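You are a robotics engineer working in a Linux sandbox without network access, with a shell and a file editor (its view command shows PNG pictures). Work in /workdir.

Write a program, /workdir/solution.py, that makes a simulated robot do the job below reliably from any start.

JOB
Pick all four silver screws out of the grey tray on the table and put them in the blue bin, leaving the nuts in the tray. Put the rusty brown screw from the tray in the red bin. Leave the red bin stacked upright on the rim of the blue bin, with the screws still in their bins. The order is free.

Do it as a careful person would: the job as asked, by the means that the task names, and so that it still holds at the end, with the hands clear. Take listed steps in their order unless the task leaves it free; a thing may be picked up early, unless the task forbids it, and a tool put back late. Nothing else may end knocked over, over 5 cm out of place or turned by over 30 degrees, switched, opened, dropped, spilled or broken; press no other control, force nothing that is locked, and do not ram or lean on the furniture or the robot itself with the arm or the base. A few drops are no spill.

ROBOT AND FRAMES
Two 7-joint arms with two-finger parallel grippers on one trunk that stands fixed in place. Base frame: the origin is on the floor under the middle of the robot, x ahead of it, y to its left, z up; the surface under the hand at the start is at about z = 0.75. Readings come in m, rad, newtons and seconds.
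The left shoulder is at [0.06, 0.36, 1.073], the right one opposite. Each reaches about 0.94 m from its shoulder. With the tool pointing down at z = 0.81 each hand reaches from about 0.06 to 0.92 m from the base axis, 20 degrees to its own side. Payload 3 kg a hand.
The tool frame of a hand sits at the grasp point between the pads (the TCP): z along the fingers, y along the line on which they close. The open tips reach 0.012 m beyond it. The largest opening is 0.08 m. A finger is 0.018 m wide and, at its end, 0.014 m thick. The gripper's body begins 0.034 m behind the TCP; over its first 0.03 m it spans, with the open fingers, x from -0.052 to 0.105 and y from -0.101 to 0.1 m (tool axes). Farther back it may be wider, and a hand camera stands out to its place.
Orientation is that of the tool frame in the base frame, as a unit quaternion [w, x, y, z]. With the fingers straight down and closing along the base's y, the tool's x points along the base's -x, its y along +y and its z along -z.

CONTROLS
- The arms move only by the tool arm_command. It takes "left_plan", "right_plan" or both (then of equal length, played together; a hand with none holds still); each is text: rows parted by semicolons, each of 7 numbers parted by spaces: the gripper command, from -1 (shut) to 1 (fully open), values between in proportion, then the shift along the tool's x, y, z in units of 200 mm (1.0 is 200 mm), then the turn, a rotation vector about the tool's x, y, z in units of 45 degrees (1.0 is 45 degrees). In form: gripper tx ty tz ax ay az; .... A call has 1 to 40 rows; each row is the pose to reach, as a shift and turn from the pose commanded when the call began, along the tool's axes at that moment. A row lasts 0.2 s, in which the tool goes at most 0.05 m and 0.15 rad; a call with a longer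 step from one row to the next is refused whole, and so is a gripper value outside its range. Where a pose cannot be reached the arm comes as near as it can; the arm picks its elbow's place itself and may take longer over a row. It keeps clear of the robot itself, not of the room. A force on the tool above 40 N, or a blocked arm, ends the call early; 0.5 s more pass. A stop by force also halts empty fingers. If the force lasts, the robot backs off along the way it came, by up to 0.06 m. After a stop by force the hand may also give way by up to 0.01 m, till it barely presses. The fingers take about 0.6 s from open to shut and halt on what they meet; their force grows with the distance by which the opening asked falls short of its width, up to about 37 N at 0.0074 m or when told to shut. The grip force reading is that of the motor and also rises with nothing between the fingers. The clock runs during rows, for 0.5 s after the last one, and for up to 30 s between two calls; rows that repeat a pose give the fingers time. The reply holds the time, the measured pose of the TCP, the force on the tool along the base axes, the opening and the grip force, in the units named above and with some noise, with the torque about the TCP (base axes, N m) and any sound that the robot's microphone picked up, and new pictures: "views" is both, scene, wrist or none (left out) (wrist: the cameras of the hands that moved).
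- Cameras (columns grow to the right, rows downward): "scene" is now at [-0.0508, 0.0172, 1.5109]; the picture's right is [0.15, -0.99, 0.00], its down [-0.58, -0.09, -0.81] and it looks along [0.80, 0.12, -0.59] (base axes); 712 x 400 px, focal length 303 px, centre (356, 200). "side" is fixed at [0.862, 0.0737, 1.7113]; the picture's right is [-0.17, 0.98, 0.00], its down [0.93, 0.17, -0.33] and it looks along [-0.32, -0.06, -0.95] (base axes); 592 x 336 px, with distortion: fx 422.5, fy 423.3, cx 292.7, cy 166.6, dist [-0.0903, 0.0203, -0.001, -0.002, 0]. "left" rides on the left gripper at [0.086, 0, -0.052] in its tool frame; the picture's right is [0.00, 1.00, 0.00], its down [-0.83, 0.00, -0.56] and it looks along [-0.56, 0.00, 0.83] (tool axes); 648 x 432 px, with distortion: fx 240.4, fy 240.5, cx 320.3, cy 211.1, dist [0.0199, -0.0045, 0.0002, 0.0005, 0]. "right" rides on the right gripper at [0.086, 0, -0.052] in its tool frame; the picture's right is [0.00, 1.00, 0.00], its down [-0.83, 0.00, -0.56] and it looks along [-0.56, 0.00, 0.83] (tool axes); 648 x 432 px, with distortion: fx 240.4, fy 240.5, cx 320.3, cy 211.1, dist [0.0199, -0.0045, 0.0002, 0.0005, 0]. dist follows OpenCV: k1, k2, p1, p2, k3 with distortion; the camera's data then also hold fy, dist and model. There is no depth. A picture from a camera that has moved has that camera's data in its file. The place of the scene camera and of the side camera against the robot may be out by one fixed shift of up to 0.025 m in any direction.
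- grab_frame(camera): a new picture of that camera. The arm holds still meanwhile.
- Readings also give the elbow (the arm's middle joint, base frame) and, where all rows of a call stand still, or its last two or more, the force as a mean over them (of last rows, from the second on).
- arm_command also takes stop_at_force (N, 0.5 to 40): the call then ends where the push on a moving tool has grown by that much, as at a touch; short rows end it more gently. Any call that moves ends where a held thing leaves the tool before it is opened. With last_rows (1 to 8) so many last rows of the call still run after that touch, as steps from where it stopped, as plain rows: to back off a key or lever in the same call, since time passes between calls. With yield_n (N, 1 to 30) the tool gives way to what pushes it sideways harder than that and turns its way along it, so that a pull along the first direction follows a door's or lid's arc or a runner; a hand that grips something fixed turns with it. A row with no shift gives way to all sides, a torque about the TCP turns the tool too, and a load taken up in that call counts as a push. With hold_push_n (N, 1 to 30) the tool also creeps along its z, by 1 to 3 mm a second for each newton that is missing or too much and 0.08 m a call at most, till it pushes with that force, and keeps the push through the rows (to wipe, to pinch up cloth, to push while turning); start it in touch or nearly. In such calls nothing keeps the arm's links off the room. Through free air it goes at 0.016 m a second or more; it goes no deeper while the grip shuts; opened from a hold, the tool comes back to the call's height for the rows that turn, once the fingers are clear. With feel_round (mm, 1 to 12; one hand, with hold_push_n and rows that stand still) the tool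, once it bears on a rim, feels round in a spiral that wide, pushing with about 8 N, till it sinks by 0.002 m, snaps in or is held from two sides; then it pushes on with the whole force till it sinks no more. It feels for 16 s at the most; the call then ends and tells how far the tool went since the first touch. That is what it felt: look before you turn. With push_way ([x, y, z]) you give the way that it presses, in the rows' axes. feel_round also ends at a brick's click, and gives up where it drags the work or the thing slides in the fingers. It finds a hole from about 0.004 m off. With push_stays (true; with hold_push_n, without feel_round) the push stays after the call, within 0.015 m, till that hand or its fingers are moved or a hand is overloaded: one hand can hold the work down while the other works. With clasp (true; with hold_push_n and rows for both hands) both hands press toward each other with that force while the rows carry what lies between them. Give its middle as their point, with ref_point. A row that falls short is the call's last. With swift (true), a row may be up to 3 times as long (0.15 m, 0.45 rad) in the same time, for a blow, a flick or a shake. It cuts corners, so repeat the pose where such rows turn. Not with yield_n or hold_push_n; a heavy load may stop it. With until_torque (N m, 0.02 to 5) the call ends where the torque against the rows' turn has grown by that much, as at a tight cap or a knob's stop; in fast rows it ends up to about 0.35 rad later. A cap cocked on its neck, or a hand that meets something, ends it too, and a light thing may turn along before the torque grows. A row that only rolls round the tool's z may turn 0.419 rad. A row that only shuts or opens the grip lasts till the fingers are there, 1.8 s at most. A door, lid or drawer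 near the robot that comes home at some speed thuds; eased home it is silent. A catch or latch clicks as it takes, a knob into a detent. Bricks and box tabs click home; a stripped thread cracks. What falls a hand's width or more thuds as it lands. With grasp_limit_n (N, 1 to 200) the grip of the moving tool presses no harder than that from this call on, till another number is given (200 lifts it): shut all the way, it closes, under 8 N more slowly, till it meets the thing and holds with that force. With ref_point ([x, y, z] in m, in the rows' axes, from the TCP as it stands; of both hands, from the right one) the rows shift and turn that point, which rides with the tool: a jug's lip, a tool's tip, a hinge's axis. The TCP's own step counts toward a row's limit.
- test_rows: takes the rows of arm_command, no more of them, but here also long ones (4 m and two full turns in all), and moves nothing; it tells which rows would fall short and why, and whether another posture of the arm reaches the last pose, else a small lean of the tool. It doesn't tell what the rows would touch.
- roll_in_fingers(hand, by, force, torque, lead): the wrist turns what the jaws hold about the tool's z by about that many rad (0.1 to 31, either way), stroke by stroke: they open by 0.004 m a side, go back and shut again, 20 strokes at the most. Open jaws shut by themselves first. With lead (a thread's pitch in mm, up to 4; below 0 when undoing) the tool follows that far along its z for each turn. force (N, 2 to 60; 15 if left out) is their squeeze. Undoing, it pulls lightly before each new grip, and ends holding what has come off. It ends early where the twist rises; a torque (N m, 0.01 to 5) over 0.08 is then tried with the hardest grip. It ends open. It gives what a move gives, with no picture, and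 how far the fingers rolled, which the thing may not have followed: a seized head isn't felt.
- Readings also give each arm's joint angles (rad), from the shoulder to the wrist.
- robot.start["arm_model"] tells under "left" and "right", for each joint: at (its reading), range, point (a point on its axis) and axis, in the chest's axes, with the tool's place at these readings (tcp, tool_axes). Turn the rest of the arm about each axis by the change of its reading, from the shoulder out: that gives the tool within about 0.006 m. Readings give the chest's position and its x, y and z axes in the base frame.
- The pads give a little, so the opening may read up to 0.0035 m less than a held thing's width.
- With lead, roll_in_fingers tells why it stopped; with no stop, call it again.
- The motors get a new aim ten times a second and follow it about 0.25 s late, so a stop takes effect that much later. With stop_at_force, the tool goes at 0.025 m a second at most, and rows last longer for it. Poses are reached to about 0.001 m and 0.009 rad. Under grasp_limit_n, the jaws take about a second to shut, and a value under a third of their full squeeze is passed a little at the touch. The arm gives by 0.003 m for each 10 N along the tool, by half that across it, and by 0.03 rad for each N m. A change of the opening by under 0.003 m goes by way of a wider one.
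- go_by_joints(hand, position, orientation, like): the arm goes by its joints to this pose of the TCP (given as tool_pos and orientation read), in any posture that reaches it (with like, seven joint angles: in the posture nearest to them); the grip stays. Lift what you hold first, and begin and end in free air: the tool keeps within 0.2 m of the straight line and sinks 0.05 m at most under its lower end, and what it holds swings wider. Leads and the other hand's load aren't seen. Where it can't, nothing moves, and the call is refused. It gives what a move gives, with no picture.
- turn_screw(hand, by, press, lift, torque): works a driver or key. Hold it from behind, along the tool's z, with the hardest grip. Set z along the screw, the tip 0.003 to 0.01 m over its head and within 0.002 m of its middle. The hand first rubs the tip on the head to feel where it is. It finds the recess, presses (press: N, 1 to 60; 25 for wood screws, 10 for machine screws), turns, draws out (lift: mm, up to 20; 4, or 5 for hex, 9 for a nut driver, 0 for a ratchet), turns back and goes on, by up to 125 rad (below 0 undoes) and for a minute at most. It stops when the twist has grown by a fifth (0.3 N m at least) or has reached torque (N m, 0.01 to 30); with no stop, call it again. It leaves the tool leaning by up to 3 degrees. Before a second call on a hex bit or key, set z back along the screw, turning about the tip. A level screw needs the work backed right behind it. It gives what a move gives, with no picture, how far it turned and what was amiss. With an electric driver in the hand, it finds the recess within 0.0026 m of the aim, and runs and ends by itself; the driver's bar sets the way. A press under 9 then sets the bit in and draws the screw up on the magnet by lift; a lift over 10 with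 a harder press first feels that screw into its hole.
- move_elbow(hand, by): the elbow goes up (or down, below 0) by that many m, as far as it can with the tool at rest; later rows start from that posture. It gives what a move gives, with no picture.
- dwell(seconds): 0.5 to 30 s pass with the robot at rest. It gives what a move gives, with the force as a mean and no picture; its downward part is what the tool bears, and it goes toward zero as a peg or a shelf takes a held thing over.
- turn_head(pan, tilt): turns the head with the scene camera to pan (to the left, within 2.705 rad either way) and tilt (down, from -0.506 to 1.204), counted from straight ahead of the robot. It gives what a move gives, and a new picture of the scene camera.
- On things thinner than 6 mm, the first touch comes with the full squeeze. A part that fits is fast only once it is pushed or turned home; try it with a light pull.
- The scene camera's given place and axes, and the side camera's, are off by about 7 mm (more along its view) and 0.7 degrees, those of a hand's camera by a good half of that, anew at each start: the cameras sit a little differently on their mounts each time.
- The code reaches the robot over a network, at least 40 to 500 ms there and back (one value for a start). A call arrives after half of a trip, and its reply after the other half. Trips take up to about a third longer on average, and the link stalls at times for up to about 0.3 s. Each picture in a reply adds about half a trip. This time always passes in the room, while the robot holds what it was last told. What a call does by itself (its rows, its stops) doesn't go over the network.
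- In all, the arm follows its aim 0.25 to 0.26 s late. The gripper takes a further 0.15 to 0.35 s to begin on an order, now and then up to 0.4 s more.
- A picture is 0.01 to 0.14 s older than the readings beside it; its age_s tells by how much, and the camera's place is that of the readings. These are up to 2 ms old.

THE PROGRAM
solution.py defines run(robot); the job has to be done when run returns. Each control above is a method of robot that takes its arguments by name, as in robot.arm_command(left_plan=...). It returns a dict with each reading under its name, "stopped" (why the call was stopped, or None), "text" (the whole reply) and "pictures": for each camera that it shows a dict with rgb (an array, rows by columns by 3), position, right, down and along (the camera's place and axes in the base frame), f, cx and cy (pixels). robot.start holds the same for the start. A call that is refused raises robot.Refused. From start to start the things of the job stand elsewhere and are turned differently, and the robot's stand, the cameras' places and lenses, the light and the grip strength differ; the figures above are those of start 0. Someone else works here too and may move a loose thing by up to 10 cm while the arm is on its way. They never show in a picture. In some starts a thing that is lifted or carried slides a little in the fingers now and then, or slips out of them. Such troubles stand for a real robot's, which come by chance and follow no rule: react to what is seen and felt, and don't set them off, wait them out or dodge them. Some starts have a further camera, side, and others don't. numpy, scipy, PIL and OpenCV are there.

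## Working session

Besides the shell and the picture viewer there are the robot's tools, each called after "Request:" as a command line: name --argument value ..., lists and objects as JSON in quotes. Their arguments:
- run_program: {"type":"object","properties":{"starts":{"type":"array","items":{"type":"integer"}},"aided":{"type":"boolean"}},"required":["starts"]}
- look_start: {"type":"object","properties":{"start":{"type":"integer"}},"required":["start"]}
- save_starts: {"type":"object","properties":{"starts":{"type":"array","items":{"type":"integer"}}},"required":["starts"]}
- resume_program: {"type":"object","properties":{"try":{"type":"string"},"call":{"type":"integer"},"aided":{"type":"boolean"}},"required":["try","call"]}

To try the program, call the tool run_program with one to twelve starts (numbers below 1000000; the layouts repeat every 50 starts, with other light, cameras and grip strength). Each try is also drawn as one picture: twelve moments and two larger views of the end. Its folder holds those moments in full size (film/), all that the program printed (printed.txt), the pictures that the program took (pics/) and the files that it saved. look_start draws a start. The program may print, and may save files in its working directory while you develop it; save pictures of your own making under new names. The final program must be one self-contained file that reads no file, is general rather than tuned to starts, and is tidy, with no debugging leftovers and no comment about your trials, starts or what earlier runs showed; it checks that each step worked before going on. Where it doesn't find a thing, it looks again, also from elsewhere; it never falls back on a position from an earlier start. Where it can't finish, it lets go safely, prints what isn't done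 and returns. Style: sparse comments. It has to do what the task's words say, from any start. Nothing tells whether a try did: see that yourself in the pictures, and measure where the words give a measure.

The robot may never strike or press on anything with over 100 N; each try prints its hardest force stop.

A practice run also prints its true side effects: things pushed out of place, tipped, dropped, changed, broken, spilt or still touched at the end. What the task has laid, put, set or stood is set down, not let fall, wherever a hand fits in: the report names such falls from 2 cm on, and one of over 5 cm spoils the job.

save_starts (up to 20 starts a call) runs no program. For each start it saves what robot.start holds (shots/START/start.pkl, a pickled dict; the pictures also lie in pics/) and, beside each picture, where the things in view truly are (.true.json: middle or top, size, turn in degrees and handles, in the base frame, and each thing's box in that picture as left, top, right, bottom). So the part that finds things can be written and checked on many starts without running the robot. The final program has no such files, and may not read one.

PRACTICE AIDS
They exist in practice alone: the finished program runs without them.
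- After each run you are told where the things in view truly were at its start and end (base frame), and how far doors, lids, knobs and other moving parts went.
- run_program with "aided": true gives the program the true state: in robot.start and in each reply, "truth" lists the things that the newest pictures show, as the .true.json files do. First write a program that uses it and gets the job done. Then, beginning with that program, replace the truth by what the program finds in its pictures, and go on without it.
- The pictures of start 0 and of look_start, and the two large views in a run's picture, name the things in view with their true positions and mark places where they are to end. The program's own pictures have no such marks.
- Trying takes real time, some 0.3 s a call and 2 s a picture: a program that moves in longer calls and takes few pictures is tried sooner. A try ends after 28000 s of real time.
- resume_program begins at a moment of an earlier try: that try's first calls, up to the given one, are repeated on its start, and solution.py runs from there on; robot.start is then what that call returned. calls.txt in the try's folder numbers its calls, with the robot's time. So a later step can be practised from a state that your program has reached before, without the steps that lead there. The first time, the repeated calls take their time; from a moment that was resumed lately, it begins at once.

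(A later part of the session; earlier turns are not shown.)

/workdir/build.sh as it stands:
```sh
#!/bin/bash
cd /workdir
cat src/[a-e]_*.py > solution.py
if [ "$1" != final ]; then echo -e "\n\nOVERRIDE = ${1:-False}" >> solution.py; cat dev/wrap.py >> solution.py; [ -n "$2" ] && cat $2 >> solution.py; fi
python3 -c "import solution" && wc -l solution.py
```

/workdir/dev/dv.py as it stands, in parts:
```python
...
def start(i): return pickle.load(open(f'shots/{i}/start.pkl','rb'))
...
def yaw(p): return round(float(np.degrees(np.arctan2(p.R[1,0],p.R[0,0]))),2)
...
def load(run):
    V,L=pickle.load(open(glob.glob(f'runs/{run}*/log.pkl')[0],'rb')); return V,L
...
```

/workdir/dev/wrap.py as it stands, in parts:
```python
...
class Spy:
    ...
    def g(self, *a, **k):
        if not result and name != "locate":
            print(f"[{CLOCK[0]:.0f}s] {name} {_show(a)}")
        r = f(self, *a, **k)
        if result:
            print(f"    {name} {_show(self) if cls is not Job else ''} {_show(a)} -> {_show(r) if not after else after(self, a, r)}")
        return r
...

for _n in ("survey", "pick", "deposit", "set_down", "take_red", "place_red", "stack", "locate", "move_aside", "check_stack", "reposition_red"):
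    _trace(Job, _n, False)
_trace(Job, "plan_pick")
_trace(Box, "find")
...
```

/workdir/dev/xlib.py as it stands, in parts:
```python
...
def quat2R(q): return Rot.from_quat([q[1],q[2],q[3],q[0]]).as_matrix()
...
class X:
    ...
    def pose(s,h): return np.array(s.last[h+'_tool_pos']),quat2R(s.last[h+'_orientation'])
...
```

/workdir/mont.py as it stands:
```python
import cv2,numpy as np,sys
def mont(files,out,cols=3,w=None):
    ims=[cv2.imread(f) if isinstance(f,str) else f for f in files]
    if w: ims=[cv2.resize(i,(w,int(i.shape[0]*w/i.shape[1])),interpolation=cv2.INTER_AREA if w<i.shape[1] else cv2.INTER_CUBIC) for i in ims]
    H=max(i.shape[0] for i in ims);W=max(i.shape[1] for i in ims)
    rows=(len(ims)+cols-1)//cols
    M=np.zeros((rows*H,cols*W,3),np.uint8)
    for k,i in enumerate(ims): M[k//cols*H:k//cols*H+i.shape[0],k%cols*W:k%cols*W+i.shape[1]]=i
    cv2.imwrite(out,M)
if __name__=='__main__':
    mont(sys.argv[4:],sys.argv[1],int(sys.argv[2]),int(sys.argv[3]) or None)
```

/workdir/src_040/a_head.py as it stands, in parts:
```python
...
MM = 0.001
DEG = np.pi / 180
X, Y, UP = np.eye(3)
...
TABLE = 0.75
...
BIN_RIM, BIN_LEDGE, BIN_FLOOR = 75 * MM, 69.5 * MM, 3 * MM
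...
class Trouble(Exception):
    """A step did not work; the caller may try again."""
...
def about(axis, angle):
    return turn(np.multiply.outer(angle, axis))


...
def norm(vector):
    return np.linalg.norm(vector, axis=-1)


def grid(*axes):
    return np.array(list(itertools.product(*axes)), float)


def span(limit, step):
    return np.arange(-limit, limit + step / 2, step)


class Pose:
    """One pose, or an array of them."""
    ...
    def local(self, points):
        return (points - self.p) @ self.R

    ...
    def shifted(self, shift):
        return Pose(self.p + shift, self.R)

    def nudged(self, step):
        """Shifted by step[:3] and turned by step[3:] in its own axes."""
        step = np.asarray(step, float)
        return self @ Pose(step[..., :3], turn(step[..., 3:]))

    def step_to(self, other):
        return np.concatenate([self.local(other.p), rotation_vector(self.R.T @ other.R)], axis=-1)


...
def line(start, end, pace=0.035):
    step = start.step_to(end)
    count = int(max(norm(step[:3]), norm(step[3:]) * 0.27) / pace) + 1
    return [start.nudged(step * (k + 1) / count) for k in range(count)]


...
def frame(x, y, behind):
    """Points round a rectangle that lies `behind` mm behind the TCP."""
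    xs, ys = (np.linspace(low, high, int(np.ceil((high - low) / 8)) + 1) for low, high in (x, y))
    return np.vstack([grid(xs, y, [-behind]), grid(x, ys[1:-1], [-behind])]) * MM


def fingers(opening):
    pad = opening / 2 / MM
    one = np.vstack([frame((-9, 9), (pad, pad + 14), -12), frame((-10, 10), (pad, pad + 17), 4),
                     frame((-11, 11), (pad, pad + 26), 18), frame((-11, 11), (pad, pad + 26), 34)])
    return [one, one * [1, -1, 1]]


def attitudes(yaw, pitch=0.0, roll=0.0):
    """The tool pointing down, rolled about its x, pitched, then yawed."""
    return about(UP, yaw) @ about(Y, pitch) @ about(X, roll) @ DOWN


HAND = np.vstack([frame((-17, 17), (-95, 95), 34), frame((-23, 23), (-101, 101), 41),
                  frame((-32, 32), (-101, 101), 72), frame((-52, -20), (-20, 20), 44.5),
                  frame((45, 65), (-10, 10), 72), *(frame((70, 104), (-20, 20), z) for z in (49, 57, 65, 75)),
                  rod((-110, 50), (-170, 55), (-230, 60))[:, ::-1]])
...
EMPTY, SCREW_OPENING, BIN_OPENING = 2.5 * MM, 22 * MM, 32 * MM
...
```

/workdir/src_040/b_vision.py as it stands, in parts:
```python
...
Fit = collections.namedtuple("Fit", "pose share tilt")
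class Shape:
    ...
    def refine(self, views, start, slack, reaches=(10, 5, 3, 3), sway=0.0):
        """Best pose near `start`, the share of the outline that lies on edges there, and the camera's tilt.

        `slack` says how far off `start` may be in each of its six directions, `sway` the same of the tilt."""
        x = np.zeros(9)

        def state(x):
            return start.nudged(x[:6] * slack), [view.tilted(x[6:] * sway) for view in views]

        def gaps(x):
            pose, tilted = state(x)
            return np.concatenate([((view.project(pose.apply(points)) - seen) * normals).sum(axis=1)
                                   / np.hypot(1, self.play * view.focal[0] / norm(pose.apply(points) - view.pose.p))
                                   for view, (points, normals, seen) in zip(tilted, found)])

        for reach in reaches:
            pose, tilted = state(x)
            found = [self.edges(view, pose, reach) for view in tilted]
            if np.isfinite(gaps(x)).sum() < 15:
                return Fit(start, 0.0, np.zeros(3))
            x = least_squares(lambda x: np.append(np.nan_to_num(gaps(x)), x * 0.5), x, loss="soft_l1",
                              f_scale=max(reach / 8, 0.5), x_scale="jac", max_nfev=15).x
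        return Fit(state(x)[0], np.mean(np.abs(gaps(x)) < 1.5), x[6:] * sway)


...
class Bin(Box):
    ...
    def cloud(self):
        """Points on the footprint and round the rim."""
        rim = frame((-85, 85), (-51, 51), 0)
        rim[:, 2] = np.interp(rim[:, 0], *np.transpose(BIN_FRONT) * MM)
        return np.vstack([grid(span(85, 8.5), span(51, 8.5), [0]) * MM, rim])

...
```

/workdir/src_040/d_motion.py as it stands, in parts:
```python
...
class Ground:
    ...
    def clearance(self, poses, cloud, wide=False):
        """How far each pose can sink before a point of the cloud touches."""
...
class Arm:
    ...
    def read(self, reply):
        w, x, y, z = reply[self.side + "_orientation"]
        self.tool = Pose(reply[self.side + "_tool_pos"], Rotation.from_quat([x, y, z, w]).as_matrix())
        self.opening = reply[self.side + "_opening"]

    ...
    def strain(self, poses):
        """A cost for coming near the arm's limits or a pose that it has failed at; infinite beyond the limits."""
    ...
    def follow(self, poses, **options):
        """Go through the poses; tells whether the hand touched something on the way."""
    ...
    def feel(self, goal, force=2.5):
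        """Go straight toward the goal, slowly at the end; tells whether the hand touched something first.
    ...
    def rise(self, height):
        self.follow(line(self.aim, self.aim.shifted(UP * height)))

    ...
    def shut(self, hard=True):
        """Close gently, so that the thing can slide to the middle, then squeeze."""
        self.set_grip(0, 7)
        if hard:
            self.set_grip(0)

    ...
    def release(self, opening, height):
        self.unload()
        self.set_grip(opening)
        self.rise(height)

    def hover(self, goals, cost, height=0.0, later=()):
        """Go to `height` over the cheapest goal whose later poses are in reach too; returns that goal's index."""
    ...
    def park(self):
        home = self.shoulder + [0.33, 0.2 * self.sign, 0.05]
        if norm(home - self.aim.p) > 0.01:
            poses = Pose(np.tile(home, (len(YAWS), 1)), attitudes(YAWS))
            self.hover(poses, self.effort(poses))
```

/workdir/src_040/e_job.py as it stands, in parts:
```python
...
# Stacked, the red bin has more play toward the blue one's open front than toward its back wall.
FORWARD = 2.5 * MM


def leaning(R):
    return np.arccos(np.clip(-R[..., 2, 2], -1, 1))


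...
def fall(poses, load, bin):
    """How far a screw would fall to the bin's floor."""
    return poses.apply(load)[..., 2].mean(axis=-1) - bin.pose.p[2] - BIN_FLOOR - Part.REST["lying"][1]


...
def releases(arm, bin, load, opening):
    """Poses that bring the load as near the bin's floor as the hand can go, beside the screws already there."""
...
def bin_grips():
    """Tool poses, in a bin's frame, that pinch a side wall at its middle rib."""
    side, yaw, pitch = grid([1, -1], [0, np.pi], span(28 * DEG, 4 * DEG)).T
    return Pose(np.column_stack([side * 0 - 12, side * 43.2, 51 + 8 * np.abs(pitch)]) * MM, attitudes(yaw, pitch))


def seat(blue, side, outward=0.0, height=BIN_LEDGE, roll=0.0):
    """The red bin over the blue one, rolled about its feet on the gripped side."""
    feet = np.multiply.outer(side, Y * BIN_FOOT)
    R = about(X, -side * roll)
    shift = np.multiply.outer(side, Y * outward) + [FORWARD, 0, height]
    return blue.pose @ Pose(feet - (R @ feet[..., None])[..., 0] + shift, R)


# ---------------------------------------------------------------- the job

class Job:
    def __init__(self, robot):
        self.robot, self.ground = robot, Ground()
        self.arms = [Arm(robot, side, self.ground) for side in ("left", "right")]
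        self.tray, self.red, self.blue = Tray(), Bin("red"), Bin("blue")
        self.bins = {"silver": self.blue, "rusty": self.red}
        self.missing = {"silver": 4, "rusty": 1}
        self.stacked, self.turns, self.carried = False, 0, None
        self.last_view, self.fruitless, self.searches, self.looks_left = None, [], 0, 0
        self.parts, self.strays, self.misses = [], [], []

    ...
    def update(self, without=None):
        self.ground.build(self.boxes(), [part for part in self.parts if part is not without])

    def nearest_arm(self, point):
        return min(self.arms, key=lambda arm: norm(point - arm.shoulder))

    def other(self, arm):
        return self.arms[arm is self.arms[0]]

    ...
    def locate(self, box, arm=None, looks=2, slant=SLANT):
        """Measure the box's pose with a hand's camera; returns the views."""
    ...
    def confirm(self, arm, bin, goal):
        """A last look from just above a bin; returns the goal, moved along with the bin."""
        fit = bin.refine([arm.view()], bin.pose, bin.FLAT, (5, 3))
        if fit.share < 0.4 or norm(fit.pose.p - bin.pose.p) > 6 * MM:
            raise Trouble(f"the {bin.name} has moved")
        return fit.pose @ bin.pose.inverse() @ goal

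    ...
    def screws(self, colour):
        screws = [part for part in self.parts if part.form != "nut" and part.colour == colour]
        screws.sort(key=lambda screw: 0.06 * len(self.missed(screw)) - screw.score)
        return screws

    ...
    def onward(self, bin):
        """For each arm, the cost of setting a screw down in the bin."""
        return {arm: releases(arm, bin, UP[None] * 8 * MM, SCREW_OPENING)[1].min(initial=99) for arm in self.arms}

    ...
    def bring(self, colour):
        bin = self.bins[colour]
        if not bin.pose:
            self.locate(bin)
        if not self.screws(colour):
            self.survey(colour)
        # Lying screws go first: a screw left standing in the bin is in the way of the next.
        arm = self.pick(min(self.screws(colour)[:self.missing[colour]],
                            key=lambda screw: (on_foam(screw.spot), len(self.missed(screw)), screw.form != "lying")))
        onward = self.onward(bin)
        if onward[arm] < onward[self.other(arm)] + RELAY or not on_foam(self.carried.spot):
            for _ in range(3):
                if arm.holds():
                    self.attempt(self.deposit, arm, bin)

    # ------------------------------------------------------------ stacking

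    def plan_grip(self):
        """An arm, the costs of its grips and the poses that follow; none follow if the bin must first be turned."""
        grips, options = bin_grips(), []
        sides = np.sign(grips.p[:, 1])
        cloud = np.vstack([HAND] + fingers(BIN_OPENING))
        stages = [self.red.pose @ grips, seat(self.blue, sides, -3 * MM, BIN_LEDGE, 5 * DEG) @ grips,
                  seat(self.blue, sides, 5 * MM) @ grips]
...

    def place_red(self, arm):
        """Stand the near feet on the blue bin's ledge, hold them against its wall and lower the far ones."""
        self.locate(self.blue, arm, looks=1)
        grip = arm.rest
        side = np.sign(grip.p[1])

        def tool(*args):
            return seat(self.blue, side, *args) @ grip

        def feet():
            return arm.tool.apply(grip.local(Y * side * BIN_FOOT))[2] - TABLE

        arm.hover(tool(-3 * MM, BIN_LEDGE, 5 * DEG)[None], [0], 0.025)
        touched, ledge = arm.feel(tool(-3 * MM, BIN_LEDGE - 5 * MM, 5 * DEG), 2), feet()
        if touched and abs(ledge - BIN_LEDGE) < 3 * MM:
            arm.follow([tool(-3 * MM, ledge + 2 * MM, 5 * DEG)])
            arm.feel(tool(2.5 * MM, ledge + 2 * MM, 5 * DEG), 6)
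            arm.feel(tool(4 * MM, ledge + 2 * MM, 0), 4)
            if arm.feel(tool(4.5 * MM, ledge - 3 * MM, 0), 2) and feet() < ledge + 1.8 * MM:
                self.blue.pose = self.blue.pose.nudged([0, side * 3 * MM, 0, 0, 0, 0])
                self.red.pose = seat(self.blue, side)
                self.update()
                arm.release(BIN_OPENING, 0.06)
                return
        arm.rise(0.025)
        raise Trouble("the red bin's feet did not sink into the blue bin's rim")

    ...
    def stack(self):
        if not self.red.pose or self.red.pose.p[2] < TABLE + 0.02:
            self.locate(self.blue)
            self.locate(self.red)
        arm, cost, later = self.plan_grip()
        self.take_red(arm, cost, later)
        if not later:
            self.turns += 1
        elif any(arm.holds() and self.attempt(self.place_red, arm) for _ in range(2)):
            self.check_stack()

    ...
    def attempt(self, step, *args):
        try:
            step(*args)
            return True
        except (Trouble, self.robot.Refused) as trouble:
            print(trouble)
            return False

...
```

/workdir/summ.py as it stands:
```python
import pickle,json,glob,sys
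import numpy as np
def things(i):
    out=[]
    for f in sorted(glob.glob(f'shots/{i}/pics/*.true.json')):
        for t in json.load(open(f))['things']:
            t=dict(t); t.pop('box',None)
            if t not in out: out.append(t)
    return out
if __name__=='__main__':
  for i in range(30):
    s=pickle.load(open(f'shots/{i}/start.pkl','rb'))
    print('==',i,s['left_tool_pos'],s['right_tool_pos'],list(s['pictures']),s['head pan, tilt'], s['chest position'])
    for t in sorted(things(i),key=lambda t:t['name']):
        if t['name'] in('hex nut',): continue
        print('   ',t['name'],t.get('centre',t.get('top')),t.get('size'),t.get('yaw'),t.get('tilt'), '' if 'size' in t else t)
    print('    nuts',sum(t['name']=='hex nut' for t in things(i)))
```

Request:
resume_program --try "040_start41" --call 259 --aided true

```text
start 41: the program ran to its end; ended at 490 s after 2 calls; force stops 0; side effects: red bin is still touched; picture: runs/043_start41/film.png
truly, at the start (base frame, m): button head screw middle [0.541, 0.01, 0.826], turned -90.0 degrees; blue parts bin middle [0.546, 0.319, 0.787], turned 41.0 degrees; button head screw middle [0.529, -0.11, 0.819], turned -90.0 degrees; button head screw middle [0.601, -0.11, 0.826], turned -90.0 degrees; button head screw middle [0.649, -0.11, 0.819], turned -90.0 degrees; rusty screw middle [0.529, -0.05, 0.819], turned -90.0 degrees; red parts bin middle [0.316, 0.321, 0.787], turned -153.0 degrees; blue bin's stacking rim top [0.545, 0.32, 0.819], turned 41.0 degrees; hex nut middle [0.643, -0.035, 0.817], turned -48.0 degrees; hex nut middle [0.668, -0.009, 0.82], turned -139.0 degrees; hex nut middle [0.648, -0.024, 0.817], turned -85.0 degrees; hex nut middle [0.626, -0.037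, 0.817], turned -71.0 degrees; hex nut middle [0.703, -0.016, 0.817], turned -90.0 degrees; hex nut middle [0.675, 0.0, 0.817], turned -53.0 degrees; hex nut middle [0.617, -0.018, 0.817], turned -105.0 degrees; hex nut middle [0.639, 0.007, 0.817], turned -62.0 degrees
truly, at the end (base frame, m): button head screw middle [0.521, 0.313, 0.757], turned -80.0 degrees; blue parts bin middle [0.546, 0.319, 0.787], turned 41.0 degrees; button head screw middle [0.571, 0.293, 0.758], turned 128.0 degrees; button head screw middle [0.588, 0.311, 0.758], turned -48.0 degrees; button head screw middle [0.566, 0.307, 0.757], turned -52.0 degrees; rusty screw middle [0.556, 0.307, 0.83], turned -47.0 degrees; red parts bin middle [0.546, 0.317, 0.86], turned 41.0 degrees; blue bin's stacking rim top [0.545, 0.32, 0.819], turned 41.0 degrees; pick-up magnet middle [0.58, 0.56, 0.783], turned -90.0 degrees; grey tray middle [0.591, -0.05, 0.809], turned -90.0 degrees; foam insert middle [0.591, -0.049, 0.784], turned -90.0 degrees; yellow test screw middle [0.506, 0.722, 0.754], turned -120.0 degrees; black test screw middle [0.56, 0.74, 0.768], turned -90.0 degrees; tapped test plate middle [0.56, 0.74, 0.76], turned -90.0 degrees
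truly, parts that move: scale power key slides from 0 (shut) to 2 (open) mm: -0 at the start, -0 to -0 on the way, -0 at the end; scale tare key slides from 0 (shut) to 2 (open) mm: -0 at the start, -0 to -0 on the way, -0 at the end; scale part dial turns from -45 (shut) to 45 (open) degrees: -45 at the start, -45 to -45 on the way, -45 at the end; top right small parts cabinet drawer slides from 0 (shut) to 125 (open) mm: 0 at the start, 0 to 0 on the way, 0 at the end
time_s: 489.0 | left_tool_pos: [0.389, 0.56, 1.1233] | left_orientation: [0.0, 0.793, 0.609, 0.0] | left_wrist_force: [0.3, 0.3, 0.9] | left_torque: [0.01, -0.02, 0.02]
stopped in row 15 (right hand): the force on the tool changed by as much as was asked; the commanded pose now lies on the row's line, as far along as the tool got [0.5055, 0.2968, 0.8683] [-0.047, 0.407, 0.91, 0.068] [-0.1, 1.0, -0.4] 0.0081
blue parts bin [0.546, 0.319, 0.787] 41.0 0
red parts bin [0.546, 0.317, 0.86] 41.0 5
blue parts bin [0.546, 0.319, 0.787] 41.0 0
red parts bin [0.546, 0.317, 0.86] 41.0 5
```

```bash
cd /workdir; ./build.sh final
```

```text
1436 solution.py
```

```bash
cd /workdir; cat > solution.py <<'E'
def run(robot):
    s = robot.start
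    print(s["stopped"], s["right_tool_pos"], s["right_orientation"], s["right_wrist_force"], s["right_opening"])
    for cam in ("right",):
        for t in robot.grab_frame(camera=cam).get("truth", []):
            if t["name"].endswith("parts bin"):
                print(t["name"], t["centre"], t["yaw"], t["tilt"])
E
cat > dev/t45.py <<'E'
exec(open('dev/dv.py').read())
for p,q in (([0.5055, 0.2968, 0.8683],[-0.047, 0.407, 0.91, 0.068]),):
    T=Pose(p,quat2R(q)); print(yaw(T),np.degrees(np.arcsin(-T.R[2,0])),np.degrees(np.arcsin(T.R[2,1])))
V,L=load('042_start41')
for e in L:
    if e[0]=='move' and e[1]>=247 and e[1]<=262: print(e[1],e[3],e[4],e[7],e[8],(e[11] or '')[:30])
for n in ('284','293','303'):
    j=json.load(open(f'runs/040_start41/pics/{n}_right.json')); print(n,j['position'],j['along'])
E
python3 dev/t45.py
```

```text
132.16 -8.09472296556113 4.90203247276309
248 [0.3598, 0.3292, 0.8458] [0.037, 0.854, -0.516, 0.061] 0.0322 [0.1, 0.2, -0.2] 
249 [0.3592, 0.3321, 0.8023] [0.036, 0.854, -0.516, 0.06] 0.0322 [0.3, 0.8, 0.1] 
250 [0.3592, 0.3322, 0.8023] [0.036, 0.854, -0.516, 0.06] 0.0081 [0.2, -0.5, -0.2] 
251 [0.3592, 0.3322, 0.8023] [0.036, 0.854, -0.516, 0.06] 0.0081 [-0.3, -0.8, -0.5] 
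252 [0.3603, 0.3311, 0.8322] [0.035, 0.854, -0.516, 0.06] 0.0081 [0.0, -0.2, -0.6] 
255 [0.4505, 0.2866, 0.9071] [0.0, 0.866, -0.501, 0.0] 0.0081 [0.0, -0.3, -1.2] 
259 [0.5039, 0.2971, 0.8958] [-0.045, 0.407, 0.91, 0.07] 0.0081 [0.2, -0.9, -0.5] 
260 [0.5043, 0.2974, 0.8715] [-0.046, 0.411, 0.908, 0.068] 0.0081 [-1.1, -0.2, 1.4] stopped in row 11 (right hand)
262 [0.5053, 0.2976, 0.8728] [-0.046, 0.407, 0.91, 0.067] 0.0081 [1.0, 0.1, -1.5] 
284 [0.3965, 0.2652, 0.9418] [-0.2058, 0.3925, -0.8964]
293 [0.4912, 0.2116, 0.9566] [-0.2796, 0.4913, -0.8249]
303 [0.4896, 0.2162, 0.9577] [-0.2749, 0.4862, -0.8295]
```

Request:
resume_program --try "040_start41" --call 250 --aided true

```text
start 41: the program ran to its end; ended at 471 s after 1 calls; force stops 0; side effects: red bin is still touched; picture: runs/044_start41/film.png
truly, at the start (base frame, m): button head screw middle [0.541, 0.01, 0.826], turned -90.0 degrees; blue parts bin middle [0.546, 0.319, 0.787], turned 41.0 degrees; button head screw middle [0.529, -0.11, 0.819], turned -90.0 degrees; button head screw middle [0.601, -0.11, 0.826], turned -90.0 degrees; button head screw middle [0.649, -0.11, 0.819], turned -90.0 degrees; rusty screw middle [0.529, -0.05, 0.819], turned -90.0 degrees; red parts bin middle [0.316, 0.321, 0.787], turned -153.0 degrees; blue bin's stacking rim top [0.545, 0.32, 0.819], turned 41.0 degrees; hex nut middle [0.643, -0.035, 0.817], turned -48.0 degrees; hex nut middle [0.668, -0.009, 0.82], turned -139.0 degrees; hex nut middle [0.648, -0.024, 0.817], turned -85.0 degrees; hex nut middle [0.626, -0.037, 0.817], turned -71.0 degrees; hex nut middle [0.703, -0.016, 0.817], turned -90.0 degrees; hex nut middle [0.675, 0.0, 0.817], turned -53.0 degrees;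 hex nut middle [0.617, -0.018, 0.817], turned -105.0 degrees; hex nut middle [0.639, 0.007, 0.817], turned -62.0 degrees
truly, at the end (base frame, m): button head screw middle [0.521, 0.313, 0.757], turned -80.0 degrees; blue parts bin middle [0.546, 0.319, 0.787], turned 41.0 degrees; button head screw middle [0.571, 0.293, 0.758], turned 128.0 degrees; button head screw middle [0.588, 0.311, 0.758], turned -48.0 degrees; button head screw middle [0.566, 0.307, 0.757], turned -52.0 degrees; rusty screw middle [0.309, 0.334, 0.757], turned 124.0 degrees; red parts bin middle [0.313, 0.319, 0.788], turned -152.0 degrees; blue bin's stacking rim top [0.545, 0.32, 0.819], turned 41.0 degrees; pick-up magnet middle [0.58, 0.56, 0.783], turned -90.0 degrees; yellow test screw middle [0.506, 0.722, 0.754], turned -120.0 degrees; black test screw middle [0.56, 0.74, 0.768], turned -90.0 degrees; tapped test plate middle [0.56, 0.74, 0.76], turned -90.0 degrees; foam insert middle [0.591, -0.049, 0.784], turned -90.0 degrees; grey tray middle [0.591, -0.05, 0.809], turned -90.0 degrees
truly, parts that move: scale power key slides from 0 (shut) to 2 (open) mm: -0 at the start, -0 to -0 on the way, -0 at the end; scale tare key slides from 0 (shut) to 2 (open) mm: -0 at the start, -0 to -0 on the way, -0 at the end; scale part dial turns from -45 (shut) to 45 (open) degrees: -45 at the start, -45 to -45 on the way, -45 at the end; top right small parts cabinet drawer slides from 0 (shut) to 125 (open) mm: 0 at the start, 0 to 0 on the way, 0 at the end
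None [0.3574, 0.3291, 0.7992] [0.037, 0.854, -0.516, 0.061] [0.3, 0.1, 0.2] 0.0082
blue parts bin [0.546, 0.319, 0.787] 41.0 0
red parts bin [0.313, 0.319, 0.788] -152.0 0
```

```bash
cd /workdir; ./build.sh final
```

```text
1436 solution.py
```

```bash
cd /workdir; cat > dev/t46.py <<'E'
exec(open('dev/dv.py').read())
class Fake:
    def __init__(s,i): s.start=start(i)
J=Job(Fake(0)); J.ground.unknown[:]=TABLE
def rate(pose):
    J.blue.pose=pose; J.update()
    grips=bin_grips(); sides=np.sign(grips.p[:,1]); out=[]
    for arm in J.arms[:1]:
        c=sum(arm.strain(seat(J.blue,sides,*a)@grips) for a in ((-3*MM,BIN_LEDGE,5*DEG),(5*MM,)))+(leaning(grips.R)/(12*DEG))**2
        P,d=releases(arm,J.blue,UP[None]*8*MM,SCREW_OPENING)
        f=fall(P[d.argmin()],UP[None]*8*MM,J.blue)*1000 if np.isfinite(d).any() else 99
        out.append('%4.1f/%2d'%(c.min(),f))
    return ' '.join(out)
S=J.arms[0].shoulder
if __name__=='__main__':
  print('stack cost / fall mm; columns: off-radial angle of the bin x axis')
  offs=np.arange(0,181,22.5); print('     ',offs)
  for d in (.76,.80,.83,.86,.89,.92):
    be=-18*DEG
    print(d,[rate(Pose([S[0]+d*np.cos(be),S[1]+d*np.sin(be),TABLE],about(UP,be+o*DEG))) for o in offs],flush=True)
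E
time python3 dev/t46.py
```

```text
stack cost / fall mm; columns: off-radial angle of the bin x axis
      [  0.   22.5  45.   67.5  90.  112.5 135.  157.5 180. ]
0.76 [' 0.0/20', ' 0.0/12', ' 0.1/12', ' 0.0/12', ' 0.0/13', ' 0.0/12', ' 0.0/12', ' 0.0/12', ' 0.1/12']
0.8 [' 0.4/27', ' 0.2/27', ' 0.1/20', ' 0.0/12', ' 0.0/12', ' 0.0/12', ' 0.1/12', ' 0.4/12', ' 1.1/12']
0.83 [' 1.5/31', ' 0.7/31', ' 0.5/31', ' 0.3/20', ' 0.3/20', ' 0.5/12', ' 0.8/12', ' 1.5/12', ' 2.9/12']
0.86 [' 3.8/36', ' 2.3/36', ' 2.0/36', ' 2.8/36', ' inf/36', ' 4.1/21', ' 3.3/17', ' 4.0/17', ' 6.3/17']
0.89 [' 8.9/44', ' 5.6/44', ' 5.8/99', ' inf/42', ' inf/42', ' inf/40', ' 8.9/25', '10.2/22', ' inf/22']
0.92 [' inf/99', ' inf/99', ' inf/99', ' inf/99', ' inf/99', ' inf/99', ' inf/99', ' inf/41', ' inf/39']
real	0m3.784s
user	0m3.677s
sys	0m0.253s
```

```bash
cd /workdir; python3 - <<'E'
import sys; sys.path.insert(0,'dev'); from sub import sub
sub('b', '''        return Fit(state(x)[0], np.mean(np.abs(gaps(x)) < 1.5), x[6:] * sway)
''', '''        on_edge = np.abs(gaps(x)) < 1.5
        return Fit(state(x)[0], on_edge.sum() / max(len(on_edge), 60), x[6:] * sway)
''')
sub('b', '''        `slack` says how far off `start` may be in each of its six directions, `sway` the same of the tilt."""''',
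'''        `slack` says how far off `start` may be in each of its six directions, `sway` the same of the tilt.
        An outline of which little shows gets a low share."""''')
sub('e', '''FORWARD = 2.5 * MM
''', '''FORWARD = 2.5 * MM
# A blue bin farther than FAR from the shoulder is slid and turned a little, so that it still stands in its place.
FAR, SLIDE, SWIVEL = 0.84, 38 * MM, 22 * DEG
''')
sub('e', '''def seat(blue, side,''', '''def rim_grips():
    """Tool poses, in a bin's frame, that pinch its rim anywhere at the sides or the back."""
    spots = np.vstack([grid([-60, -12, 36], [-44.5, 44.5], [68], [0, 180]), grid([-80], [-16, 0, 16], [68], [90, 270])])
    pitches = span(42 * DEG, 6 * DEG)
    spots, pitches = np.repeat(spots, len(pitches), axis=0), np.tile(pitches, len(spots))
    return Pose(spots[:, :3] * MM, attitudes(spots[:, 3] * DEG, pitches))


def grip_cost(arm, poses):
    free = arm.ground.clearance(poses, np.vstack([HAND] + fingers(BIN_OPENING))) > MM
    return np.where(free, arm.strain(poses), np.inf)


def seat(blue, side,''')
sub('e', '''    return blue.pose @ Pose(feet - (R @ feet[..., None])[..., 0] + shift, R)
''', '''    return blue.pose @ Pose(feet - (R @ feet[..., None])[..., 0] + shift, R)


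def seatings(arm, blue):
    """For each grip on the red bin, the cost of seating it, and the tool's first and last pose in doing so."""
    grips = bin_grips()
    sides = np.sign(grips.p[:, 1])
    tilted, level = seat(blue, sides, -3 * MM, BIN_LEDGE, 5 * DEG) @ grips, seat(blue, sides, 5 * MM) @ grips
    return grip_cost(arm, tilted) + grip_cost(arm, level) + (leaning(grips.R) / (12 * DEG)) ** 2, tilted, level
''')
sub('e', '''        self.stacked, self.turns, self.carried = False, 0, None
''', '''        self.stacked, self.turns, self.slides_left, self.carried = False, 0, 3, None
''')
sub('e', '''            self.locate(bin)
        if not self.screws(colour):''', '''            self.locate(bin)
        self.keep_in_reach()
        if not self.screws(colour):''')
src=open('src/e_job.py').read()
a=src.index('    # ------------------------------------------------------------ stacking'); b=src.index('    def place_red')
new='''    # ------------------------------------------------------------ bins

    def pinch(self, arm, bin, grips, cost, later):
        """Shut the fingers on the bin's wall; returns the tool's pose in the bin's frame."""
        self.other(arm).park()
        arm.grip = BIN_OPENING
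        grip = grips[arm.hover(bin.pose @ grips, cost, 0.075, later)]
        goal = self.confirm(arm, bin, bin.pose @ grip)
        arm.follow(line(arm.aim, goal.shifted(UP * 0.045)))
        if not arm.feel(goal, 3):
            arm.shut()
        if not 4 * MM < arm.opening < 15 * MM:
            arm.blocked.append(goal)
            arm.release(BIN_OPENING, 0.05)
            raise Trouble(f"the fingers did not close on the {bin.name}'s wall")
        # The jaws centre the wall; any other error of the hand stays in the grip.
        return grip.nudged(goal.step_to(arm.tool) * [1, 0, 1, 0, 1, 0])

    def plan_slide(self, arm):
        """The free place for the blue bin where the arm works best, and the costs of the grips that get it there."""
        home, grips, options = self.blue.pose, rim_grips(), []
        take = grip_cost(arm, home @ grips) + (leaning(grips.R) / (20 * DEG)) ** 2
        way = (arm.shoulder - home.p) * [1, 1, 0]
        aside, angle = grid(span(40 * DEG, 20 * DEG), span(SWIVEL, SWIVEL / 2)).T
        places = Pose(home.p + about(UP, aside) @ way * SLIDE / norm(way), about(UP, angle) @ home.R)
        self.blue.pose = None
        self.update()
        for place in places[self.ground.clearance(places, self.blue.cloud()) > -2 * MM]:
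            self.blue.pose = place
            self.update()
            work = min(seatings(arm, self.blue)[0].min(), 99) + min(self.onward(self.blue)[arm], 99)
            options.append((place, take + grip_cost(arm, place @ grips) + work))
        self.blue.pose = home
        self.update()
        if not options:
            raise Trouble("there is no room to slide the blue bin nearer")
        return min(options, key=lambda option: option[1].min())

    def slide_blue(self, arm):
        self.locate(self.blue, arm)
        place, cost = self.plan_slide(arm)
        grip = self.pinch(arm, self.blue, rim_grips(), cost, [(place @ rim_grips(), 0.06)])
        self.slides_left = 0
        try:
            arm.rise(3 * MM)
            if not arm.feel((place @ grip).shifted(UP * 3 * MM), 4):
                arm.feel(place @ grip)
        finally:
            arm.release(BIN_OPENING, 0.06)
        self.blue.pose = place
        self.update()
        self.locate(self.blue, arm)

    def keep_in_reach(self):
        while self.slides_left and self.blue.pose:
            arm = self.nearest_arm(self.blue.pose.p)
            if norm((self.blue.pose.p - arm.shoulder)[:2]) < FAR:
                return
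            self.slides_left -= 1
            self.attempt(self.slide_blue, arm)

    def plan_grip(self):
        """An arm, the costs of its grips and the poses that follow; none follow if the bin must first be turned."""
        direct, turning, grips = [], [], bin_grips()
        for arm in self.arms:
            take, (cost, tilted, level) = grip_cost(arm, self.red.pose @ grips), seatings(arm, self.blue)
            turning.append((arm, take + (leaning(grips.R) / (12 * DEG)) ** 2 + 14 + 20 * self.turns, []))
            if np.isfinite(cost).any():
                direct.append((arm, take + cost, [(tilted, 0.03), (level, 0.01)]))
        if not direct:
            raise Trouble("neither arm reaches over the blue bin")
        return min(direct + turning, key=lambda option: option[1].min())

    def take_red(self, arm, cost, later):
        arm.rest, self.carried = self.pinch(arm, self.red, bin_grips(), cost, later), self.red
        arm.load = arm.rest.local(self.red.cloud())
        self.red.pose = None
        self.update()
        arm.rise(0.03)

'''
open('src/e_job.py','w').write(src[:a]+new+src[b:])
sub('e', '''            self.locate(self.blue)
            self.locate(self.red)
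''', '''            self.locate(self.blue)
            self.keep_in_reach()
            self.locate(self.red)
''')
E
./build.sh final; cat > dev/t47.py <<'E'
exec(open('dev/t46.py').read().split("if __name__")[0])
arm=J.arms[0]
print(arm.spin_range)
for d in (.845,.88,.91,.937):
    be=-18*DEG; row=[]
    for o in np.arange(-180,180,30):
        home=Pose([S[0]+d*np.cos(be),S[1]+d*np.sin(be),TABLE],about(UP,be+o*DEG))
        J.blue.pose=home; J.update(); t=time.time()
        place,c=J.plan_slide(arm); t=time.time()-t; g=rim_grips()[c.argmin()]
        print(d,o,'->',round(yaw(place)-yaw(home)),((place.p-home.p)*1000).round()[:2],'cost %.1f'%c.min(),(g.p*1000).round()[:2],'pitch %d'%np.degrees(np.arcsin(g.R[2,0])),rate(home),'=>',rate(place),'%.1fs'%t,flush=True)
E
python3 dev/t47.py
```

```text
1508 solution.py
[-3.64774, 2.07694]
0.845 -180 -> -338 [-36.  12.] cost 2.3 [ 36. -44.] pitch -11  4.4/17 =>  0.6/12 2.5s
0.845 -150 -> 22 [-36.  12.] cost 1.7 [ 36. -44.] pitch -5  2.2/12 =>  0.2/12 2.6s
0.845 -120 -> 22 [-36.  12.] cost 1.4 [ 36. -44.] pitch 6  1.6/12 =>  0.0/12 2.5s
0.845 -90 -> -11 [-36.  12.] cost 2.1 [-80. -16.] pitch -17  1.9/20 =>  0.0/12 2.3s
0.845 -60 -> -22 [-36.  12.] cost 1.6 [-60. -44.] pitch -5  0.9/31 =>  0.0/12 2.2s
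0.845 -30 -> -22 [-36.  12.] cost 5.2 [-60. -44.] pitch 0  1.2/31 =>  0.0/20 2.1s
0.845 0 -> -22 [-36.  12.] cost 6.2 [-80. -16.] pitch 0  2.4/35 =>  0.2/27 2.1s
0.845 30 -> 22 [-38.  -1.] cost 3.1 [-80.  16.] pitch 0  1.3/31 =>  0.1/14 2.2s
0.845 60 -> 22 [-36.  12.] cost 1.7 [-60.  44.] pitch 6  0.9/31 =>  0.0/12 2.2s
0.845 90 -> 11 [-36.  12.] cost 2.0 [-80.  16.] pitch -17  1.9/20 =>  0.0/12 2.3s
0.845 120 -> -11 [-36.  12.] cost 1.3 [36. 44.] pitch -5  1.6/12 =>  0.0/12 2.5s
0.845 150 -> -22 [-36.  12.] cost 1.4 [36. 44.] pitch -5  2.2/12 =>  0.1/12 2.7s
0.88 -180 -> -338 [-36.  12.] cost 5.9 [ 36. -44.] pitch -17  inf/22 =>  2.3/12 2.0s
0.88 -150 -> 11 [-36.  12.] cost 4.6 [ 36. -44.] pitch -17  6.5/22 =>  1.7/12 1.9s
0.88 -120 -> -11 [-36.  12.] cost 5.8 [ 36. -44.] pitch 24  8.1/29 =>  1.6/12 1.9s
0.88 -90 -> -22 [-36.  12.] cost 7.8 [-80. -16.] pitch -29  inf/42 =>  1.3/12 1.8s
0.88 -60 -> -22 [-36.  12.] cost 8.1 [-80. -16.] pitch -17  5.7/42 =>  1.0/20 1.7s
0.88 -30 -> -11 [-36.  12.] cost 9.0 [-60. -44.] pitch -11  3.9/36 =>  0.8/31 1.6s
0.88 0 -> -22 [-36.  12.] cost 9.8 [-60. -44.] pitch -11  6.5/44 =>  1.2/31 1.6s
0.88 30 -> 22 [-36.  12.] cost 9.3 [-80.  16.] pitch -11  4.0/44 =>  0.8/31 1.6s
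0.88 60 -> 22 [-36.  12.] cost 8.0 [-80.  16.] pitch -17  5.7/42 =>  1.0/20 1.6s
0.88 90 -> 22 [-36.  12.] cost 7.7 [-80.  16.] pitch -29  inf/42 =>  1.3/12 1.7s
0.88 120 -> 11 [-36.  12.] cost 5.6 [36. 44.] pitch -24  8.1/25 =>  1.4/12 1.9s
0.88 150 -> -22 [-36.  12.] cost 4.4 [36. 44.] pitch -17  6.4/22 =>  1.4/12 1.8s
0.91 -180 -> -338 [-36.  12.] cost 14.2 [ 36. -44.] pitch -29  inf/37 =>  5.6/17 1.5s
0.91 -150 -> 0 [-36.  12.] cost 13.2 [ 36. -44.] pitch -29  inf/37 =>  5.1/17 1.5s
0.91 -120 -> -22 [-20.  32.] cost inf [-60. -44.] pitch -42  inf/43 =>  6.6/23 1.3s
0.91 -90 -> -22 [-20.  32.] cost inf [-60. -44.] pitch -42  inf/99 =>  inf/37 1.2s
0.91 -60 -> 22 [-36.  12.] cost 16.2 [-80. -16.] pitch -29  inf/99 =>  3.0/36 1.1s
0.91 -30 -> 0 [-36.  12.] cost 14.8 [-60. -44.] pitch -17  inf/99 =>  3.2/36 1.2s
0.91 0 -> -22 [-36.  12.] cost 15.3 [-60. -44.] pitch -24  inf/99 =>  3.4/36 1.2s
0.91 30 -> 0 [-36.  12.] cost 16.6 [-80.  16.] pitch -29  inf/99 =>  3.3/36 1.2s
0.91 60 -> -11 [-36.  12.] cost 17.0 [-80.  16.] pitch -29  inf/99 =>  3.3/36 1.2s
0.91 90 -> -22 [-20.  32.] cost inf [-60. -44.] pitch -42  inf/99 =>  8.3/42 1.3s
0.91 120 -> -22 [-20.  32.] cost inf [-60. -44.] pitch -42  inf/99 =>  inf/42 1.3s
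0.91 150 -> 0 [-36.  12.] cost 13.1 [36. 44.] pitch -29  inf/37 =>  5.1/17 1.4s
0.937 -180 -> -22 [-20.  32.] cost inf [-60. -44.] pitch -42  inf/99 =>  inf/35 1.1s
0.937 -150 -> 338 [-30.  23.] cost 114.3 [ 36. -44.] pitch -42  inf/99 =>  inf/30 1.1s
0.937 -120 -> -22 [-20.  32.] cost inf [-60. -44.] pitch -42  inf/99 =>  inf/37 1.0s
0.937 -90 -> -22 [-20.  32.] cost inf [-60. -44.] pitch -42  inf/99 =>  inf/44 1.0s
0.937 -60 -> 22 [-36.  12.] cost 112.4 [-80. -16.] pitch -35  inf/99 =>  6.9/99 1.0s
0.937 -30 -> 0 [-36.  12.] cost 23.4 [-60. -44.] pitch -29  inf/99 =>  6.8/42 1.0s
0.937 0 -> -22 [-38.  -1.] cost 24.9 [-60. -44.] pitch -35  inf/99 =>  7.7/42 1.0s
0.937 30 -> -22 [-20.  32.] cost inf [-60. -44.] pitch -42  inf/99 =>  inf/99 1.0s
0.937 60 -> -22 [-36.  12.] cost 112.3 [-80.  16.] pitch -35  inf/99 =>  7.0/99 1.0s
0.937 90 -> -22 [-20.  32.] cost inf [-60. -44.] pitch -42  inf/99 =>  inf/99 1.0s
0.937 120 -> -22 [-20.  32.] cost inf [-60. -44.] pitch -42  inf/99 =>  inf/99 1.0s
0.937 150 -> 11 [-36.  12.] cost 114.3 [36. 44.] pitch -42  inf/99 =>  inf/25 1.1s
```

```bash
cd /workdir; python3 - <<'E'
import sys; sys.path.insert(0,'dev'); from sub import sub
sub('e', '''    return Pose(spots[:, :3] * MM, attitudes(spots[:, 3] * DEG, pitches))
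''', '''    return Pose((spots[:, :3] + np.outer(7 * np.abs(pitches), UP)) * MM, attitudes(spots[:, 3] * DEG, pitches))
''')
E
sed -i 's/"check_stack", "reposition_red"/"check_stack", "slide_blue"/; s/^_trace(Job, "plan_pick")/_trace(Job, "plan_pick"); _trace(Job, "plan_slide", after=lambda s, a, r: f"{_show(r[0])} cost {r[1].min():.1f}"); _trace(Job, "pinch")/' dev/wrap.py
sed -i 's/for d in (.845,.88,.91,.937)/for d in (.91,)/' dev/t47.py; python3 dev/t47.py; ./build.sh False
```

```text
[-3.64774, 2.07694]
0.91 -180 -> -338 [-36.  12.] cost 14.1 [ 36. -44.] pitch -29  inf/37 =>  5.6/17 1.8s
0.91 -150 -> 0 [-36.  12.] cost 13.1 [ 36. -44.] pitch -29  inf/37 =>  5.1/17 1.7s
0.91 -120 -> -22 [-20.  32.] cost inf [-60. -44.] pitch -42  inf/43 =>  6.6/23 1.5s
0.91 -90 -> 22 [-36.  12.] cost 23.1 [-80. -16.] pitch -42  inf/99 =>  5.6/36 1.3s
0.91 -60 -> 22 [-36.  12.] cost 16.1 [-80. -16.] pitch -29  inf/99 =>  3.0/36 1.2s
0.91 -30 -> 0 [-36.  12.] cost 14.8 [-60. -44.] pitch -17  inf/99 =>  3.2/36 1.2s
0.91 0 -> -22 [-36.  12.] cost 15.3 [-60. -44.] pitch -24  inf/99 =>  3.4/36 1.3s
0.91 30 -> 0 [-36.  12.] cost 16.6 [-80.  16.] pitch -29  inf/99 =>  3.3/36 1.3s
0.91 60 -> -11 [-36.  12.] cost 17.0 [-80.  16.] pitch -29  inf/99 =>  3.3/36 1.2s
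0.91 90 -> -22 [-36.  12.] cost 23.1 [-80.  16.] pitch -42  inf/99 =>  5.6/36 1.2s
0.91 120 -> -22 [-20.  32.] cost inf [-60. -44.] pitch -42  inf/99 =>  inf/42 1.3s
0.91 150 -> 0 [-36.  12.] cost 13.1 [36. 44.] pitch -29  inf/37 =>  5.1/17 1.4s
1681 solution.py
```

Request:
run_program --starts '[40]' --aided true

```text
start 40: the program ran to its end; ended at 926 s after 524 calls; force stops 0; side effects: button head screw was let fall 3 cm into its place; button head screw was let fall 4 cm into its place; picture: runs/045_start40/film.png
truly, at the start (base frame, m): button head screw middle [0.75, -0.21, 0.826], turned -90.0 degrees; blue parts bin middle [0.922, 0.078, 0.787], turned -142.0 degrees; button head screw middle [0.738, -0.33, 0.819], turned -90.0 degrees; button head screw middle [0.81, -0.33, 0.826], turned -90.0 degrees; button head screw middle [0.858, -0.33, 0.819], turned -90.0 degrees; rusty screw middle [0.738, -0.27, 0.819], turned -90.0 degrees; red parts bin middle [0.432, 0.125, 0.787], turned 89.0 degrees; blue bin's stacking rim top [0.923, 0.077, 0.819], turned -142.0 degrees; scale power key middle [0.522, -0.599, 0.784], slid to -0.0 (shut 0.0, open 0.002)
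truly, at the end (base frame, m): blue parts bin middle [0.922, 0.078, 0.787], turned -142.0 degrees; rusty screw middle [0.452, 0.135, 0.757], turned 1.0 degrees; red parts bin middle [0.432, 0.125, 0.787], turned 89.0 degrees; blue bin's stacking rim top [0.923, 0.077, 0.819], turned -142.0 degrees; scale power key middle [0.522, -0.599, 0.784], slid to -0.0 (shut 0.0, open 0.002); scale tare key middle [0.522, -0.635, 0.784], slid to -0.0 (shut 0.0, open 0.002); gauge lifting knob middle [0.55, -0.865, 0.919], slid to -0.0 (shut 0.0, open 0.025); scale part dial middle [0.531, -0.742, 0.793], turned to -45.0 degrees (shut -45.0, open 45.0); gauge power key middle [0.536, -0.865, 0.886], slid to -0.0 (shut 0.0, open 0.002); counting scale middle [0.62, -0.67, 0.782], turned -90.0 degrees; pick-up magnet middle [0.63, 0.51, 0.783], turned -90.0 degrees; tapped test plate middle [0.61, 0.69, 0.76], turned -90.0 degrees
truly, parts that move: scale power key slides from 0 (shut) to 2 (open) mm: -0 at the start, -0 to -0 on the way, -0 at the end; scale tare key slides from 0 (shut) to 2 (open) mm: -0 at the start, -0 to -0 on the way, -0 at the end; gauge lifting knob slides from 0 (shut) to 25 (open) mm: -0 at the start, -0 to -0 on the way, -0 at the end; scale part dial turns from -45 (shut) to 45 (open) degrees: -45 at the start, -45 to -45 on the way, -45 at the end; top right small parts cabinet drawer slides from 0 (shut) to 125 (open) mm: 0 at the start, 0 to 0 on the way, 0 at the end; middle right small parts cabinet drawer slides from 0 (shut) to 125 (open) mm: 0 at the start, 0 to 0 on the way, 0 at the end; bottom right small parts cabinet drawer slides from 0 (shut) to 125 (open) mm: 0 at the start, 0 to 0 on the way, 0 at the end; gauge power key slides from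 0 (shut) to 2 (open) mm: -0 at the start, -0 to -0 on the way, -0 at the end
there is no room to slide the blue bin n|there is no room to slide the blue bin n|there is no room to slide the blue bin n|neither arm reaches over the blue bin|neither arm reaches over the blue bin|neither arm reaches over the blue bin|neither arm reaches over the blue bin|neither arm reaches over the blue bin|neither arm reaches over the blue bin|neither arm reaches over the blue bin|neither arm reaches over the blue bin|Not done: the red bin is not stacked on 
cpu 43 views 99
```

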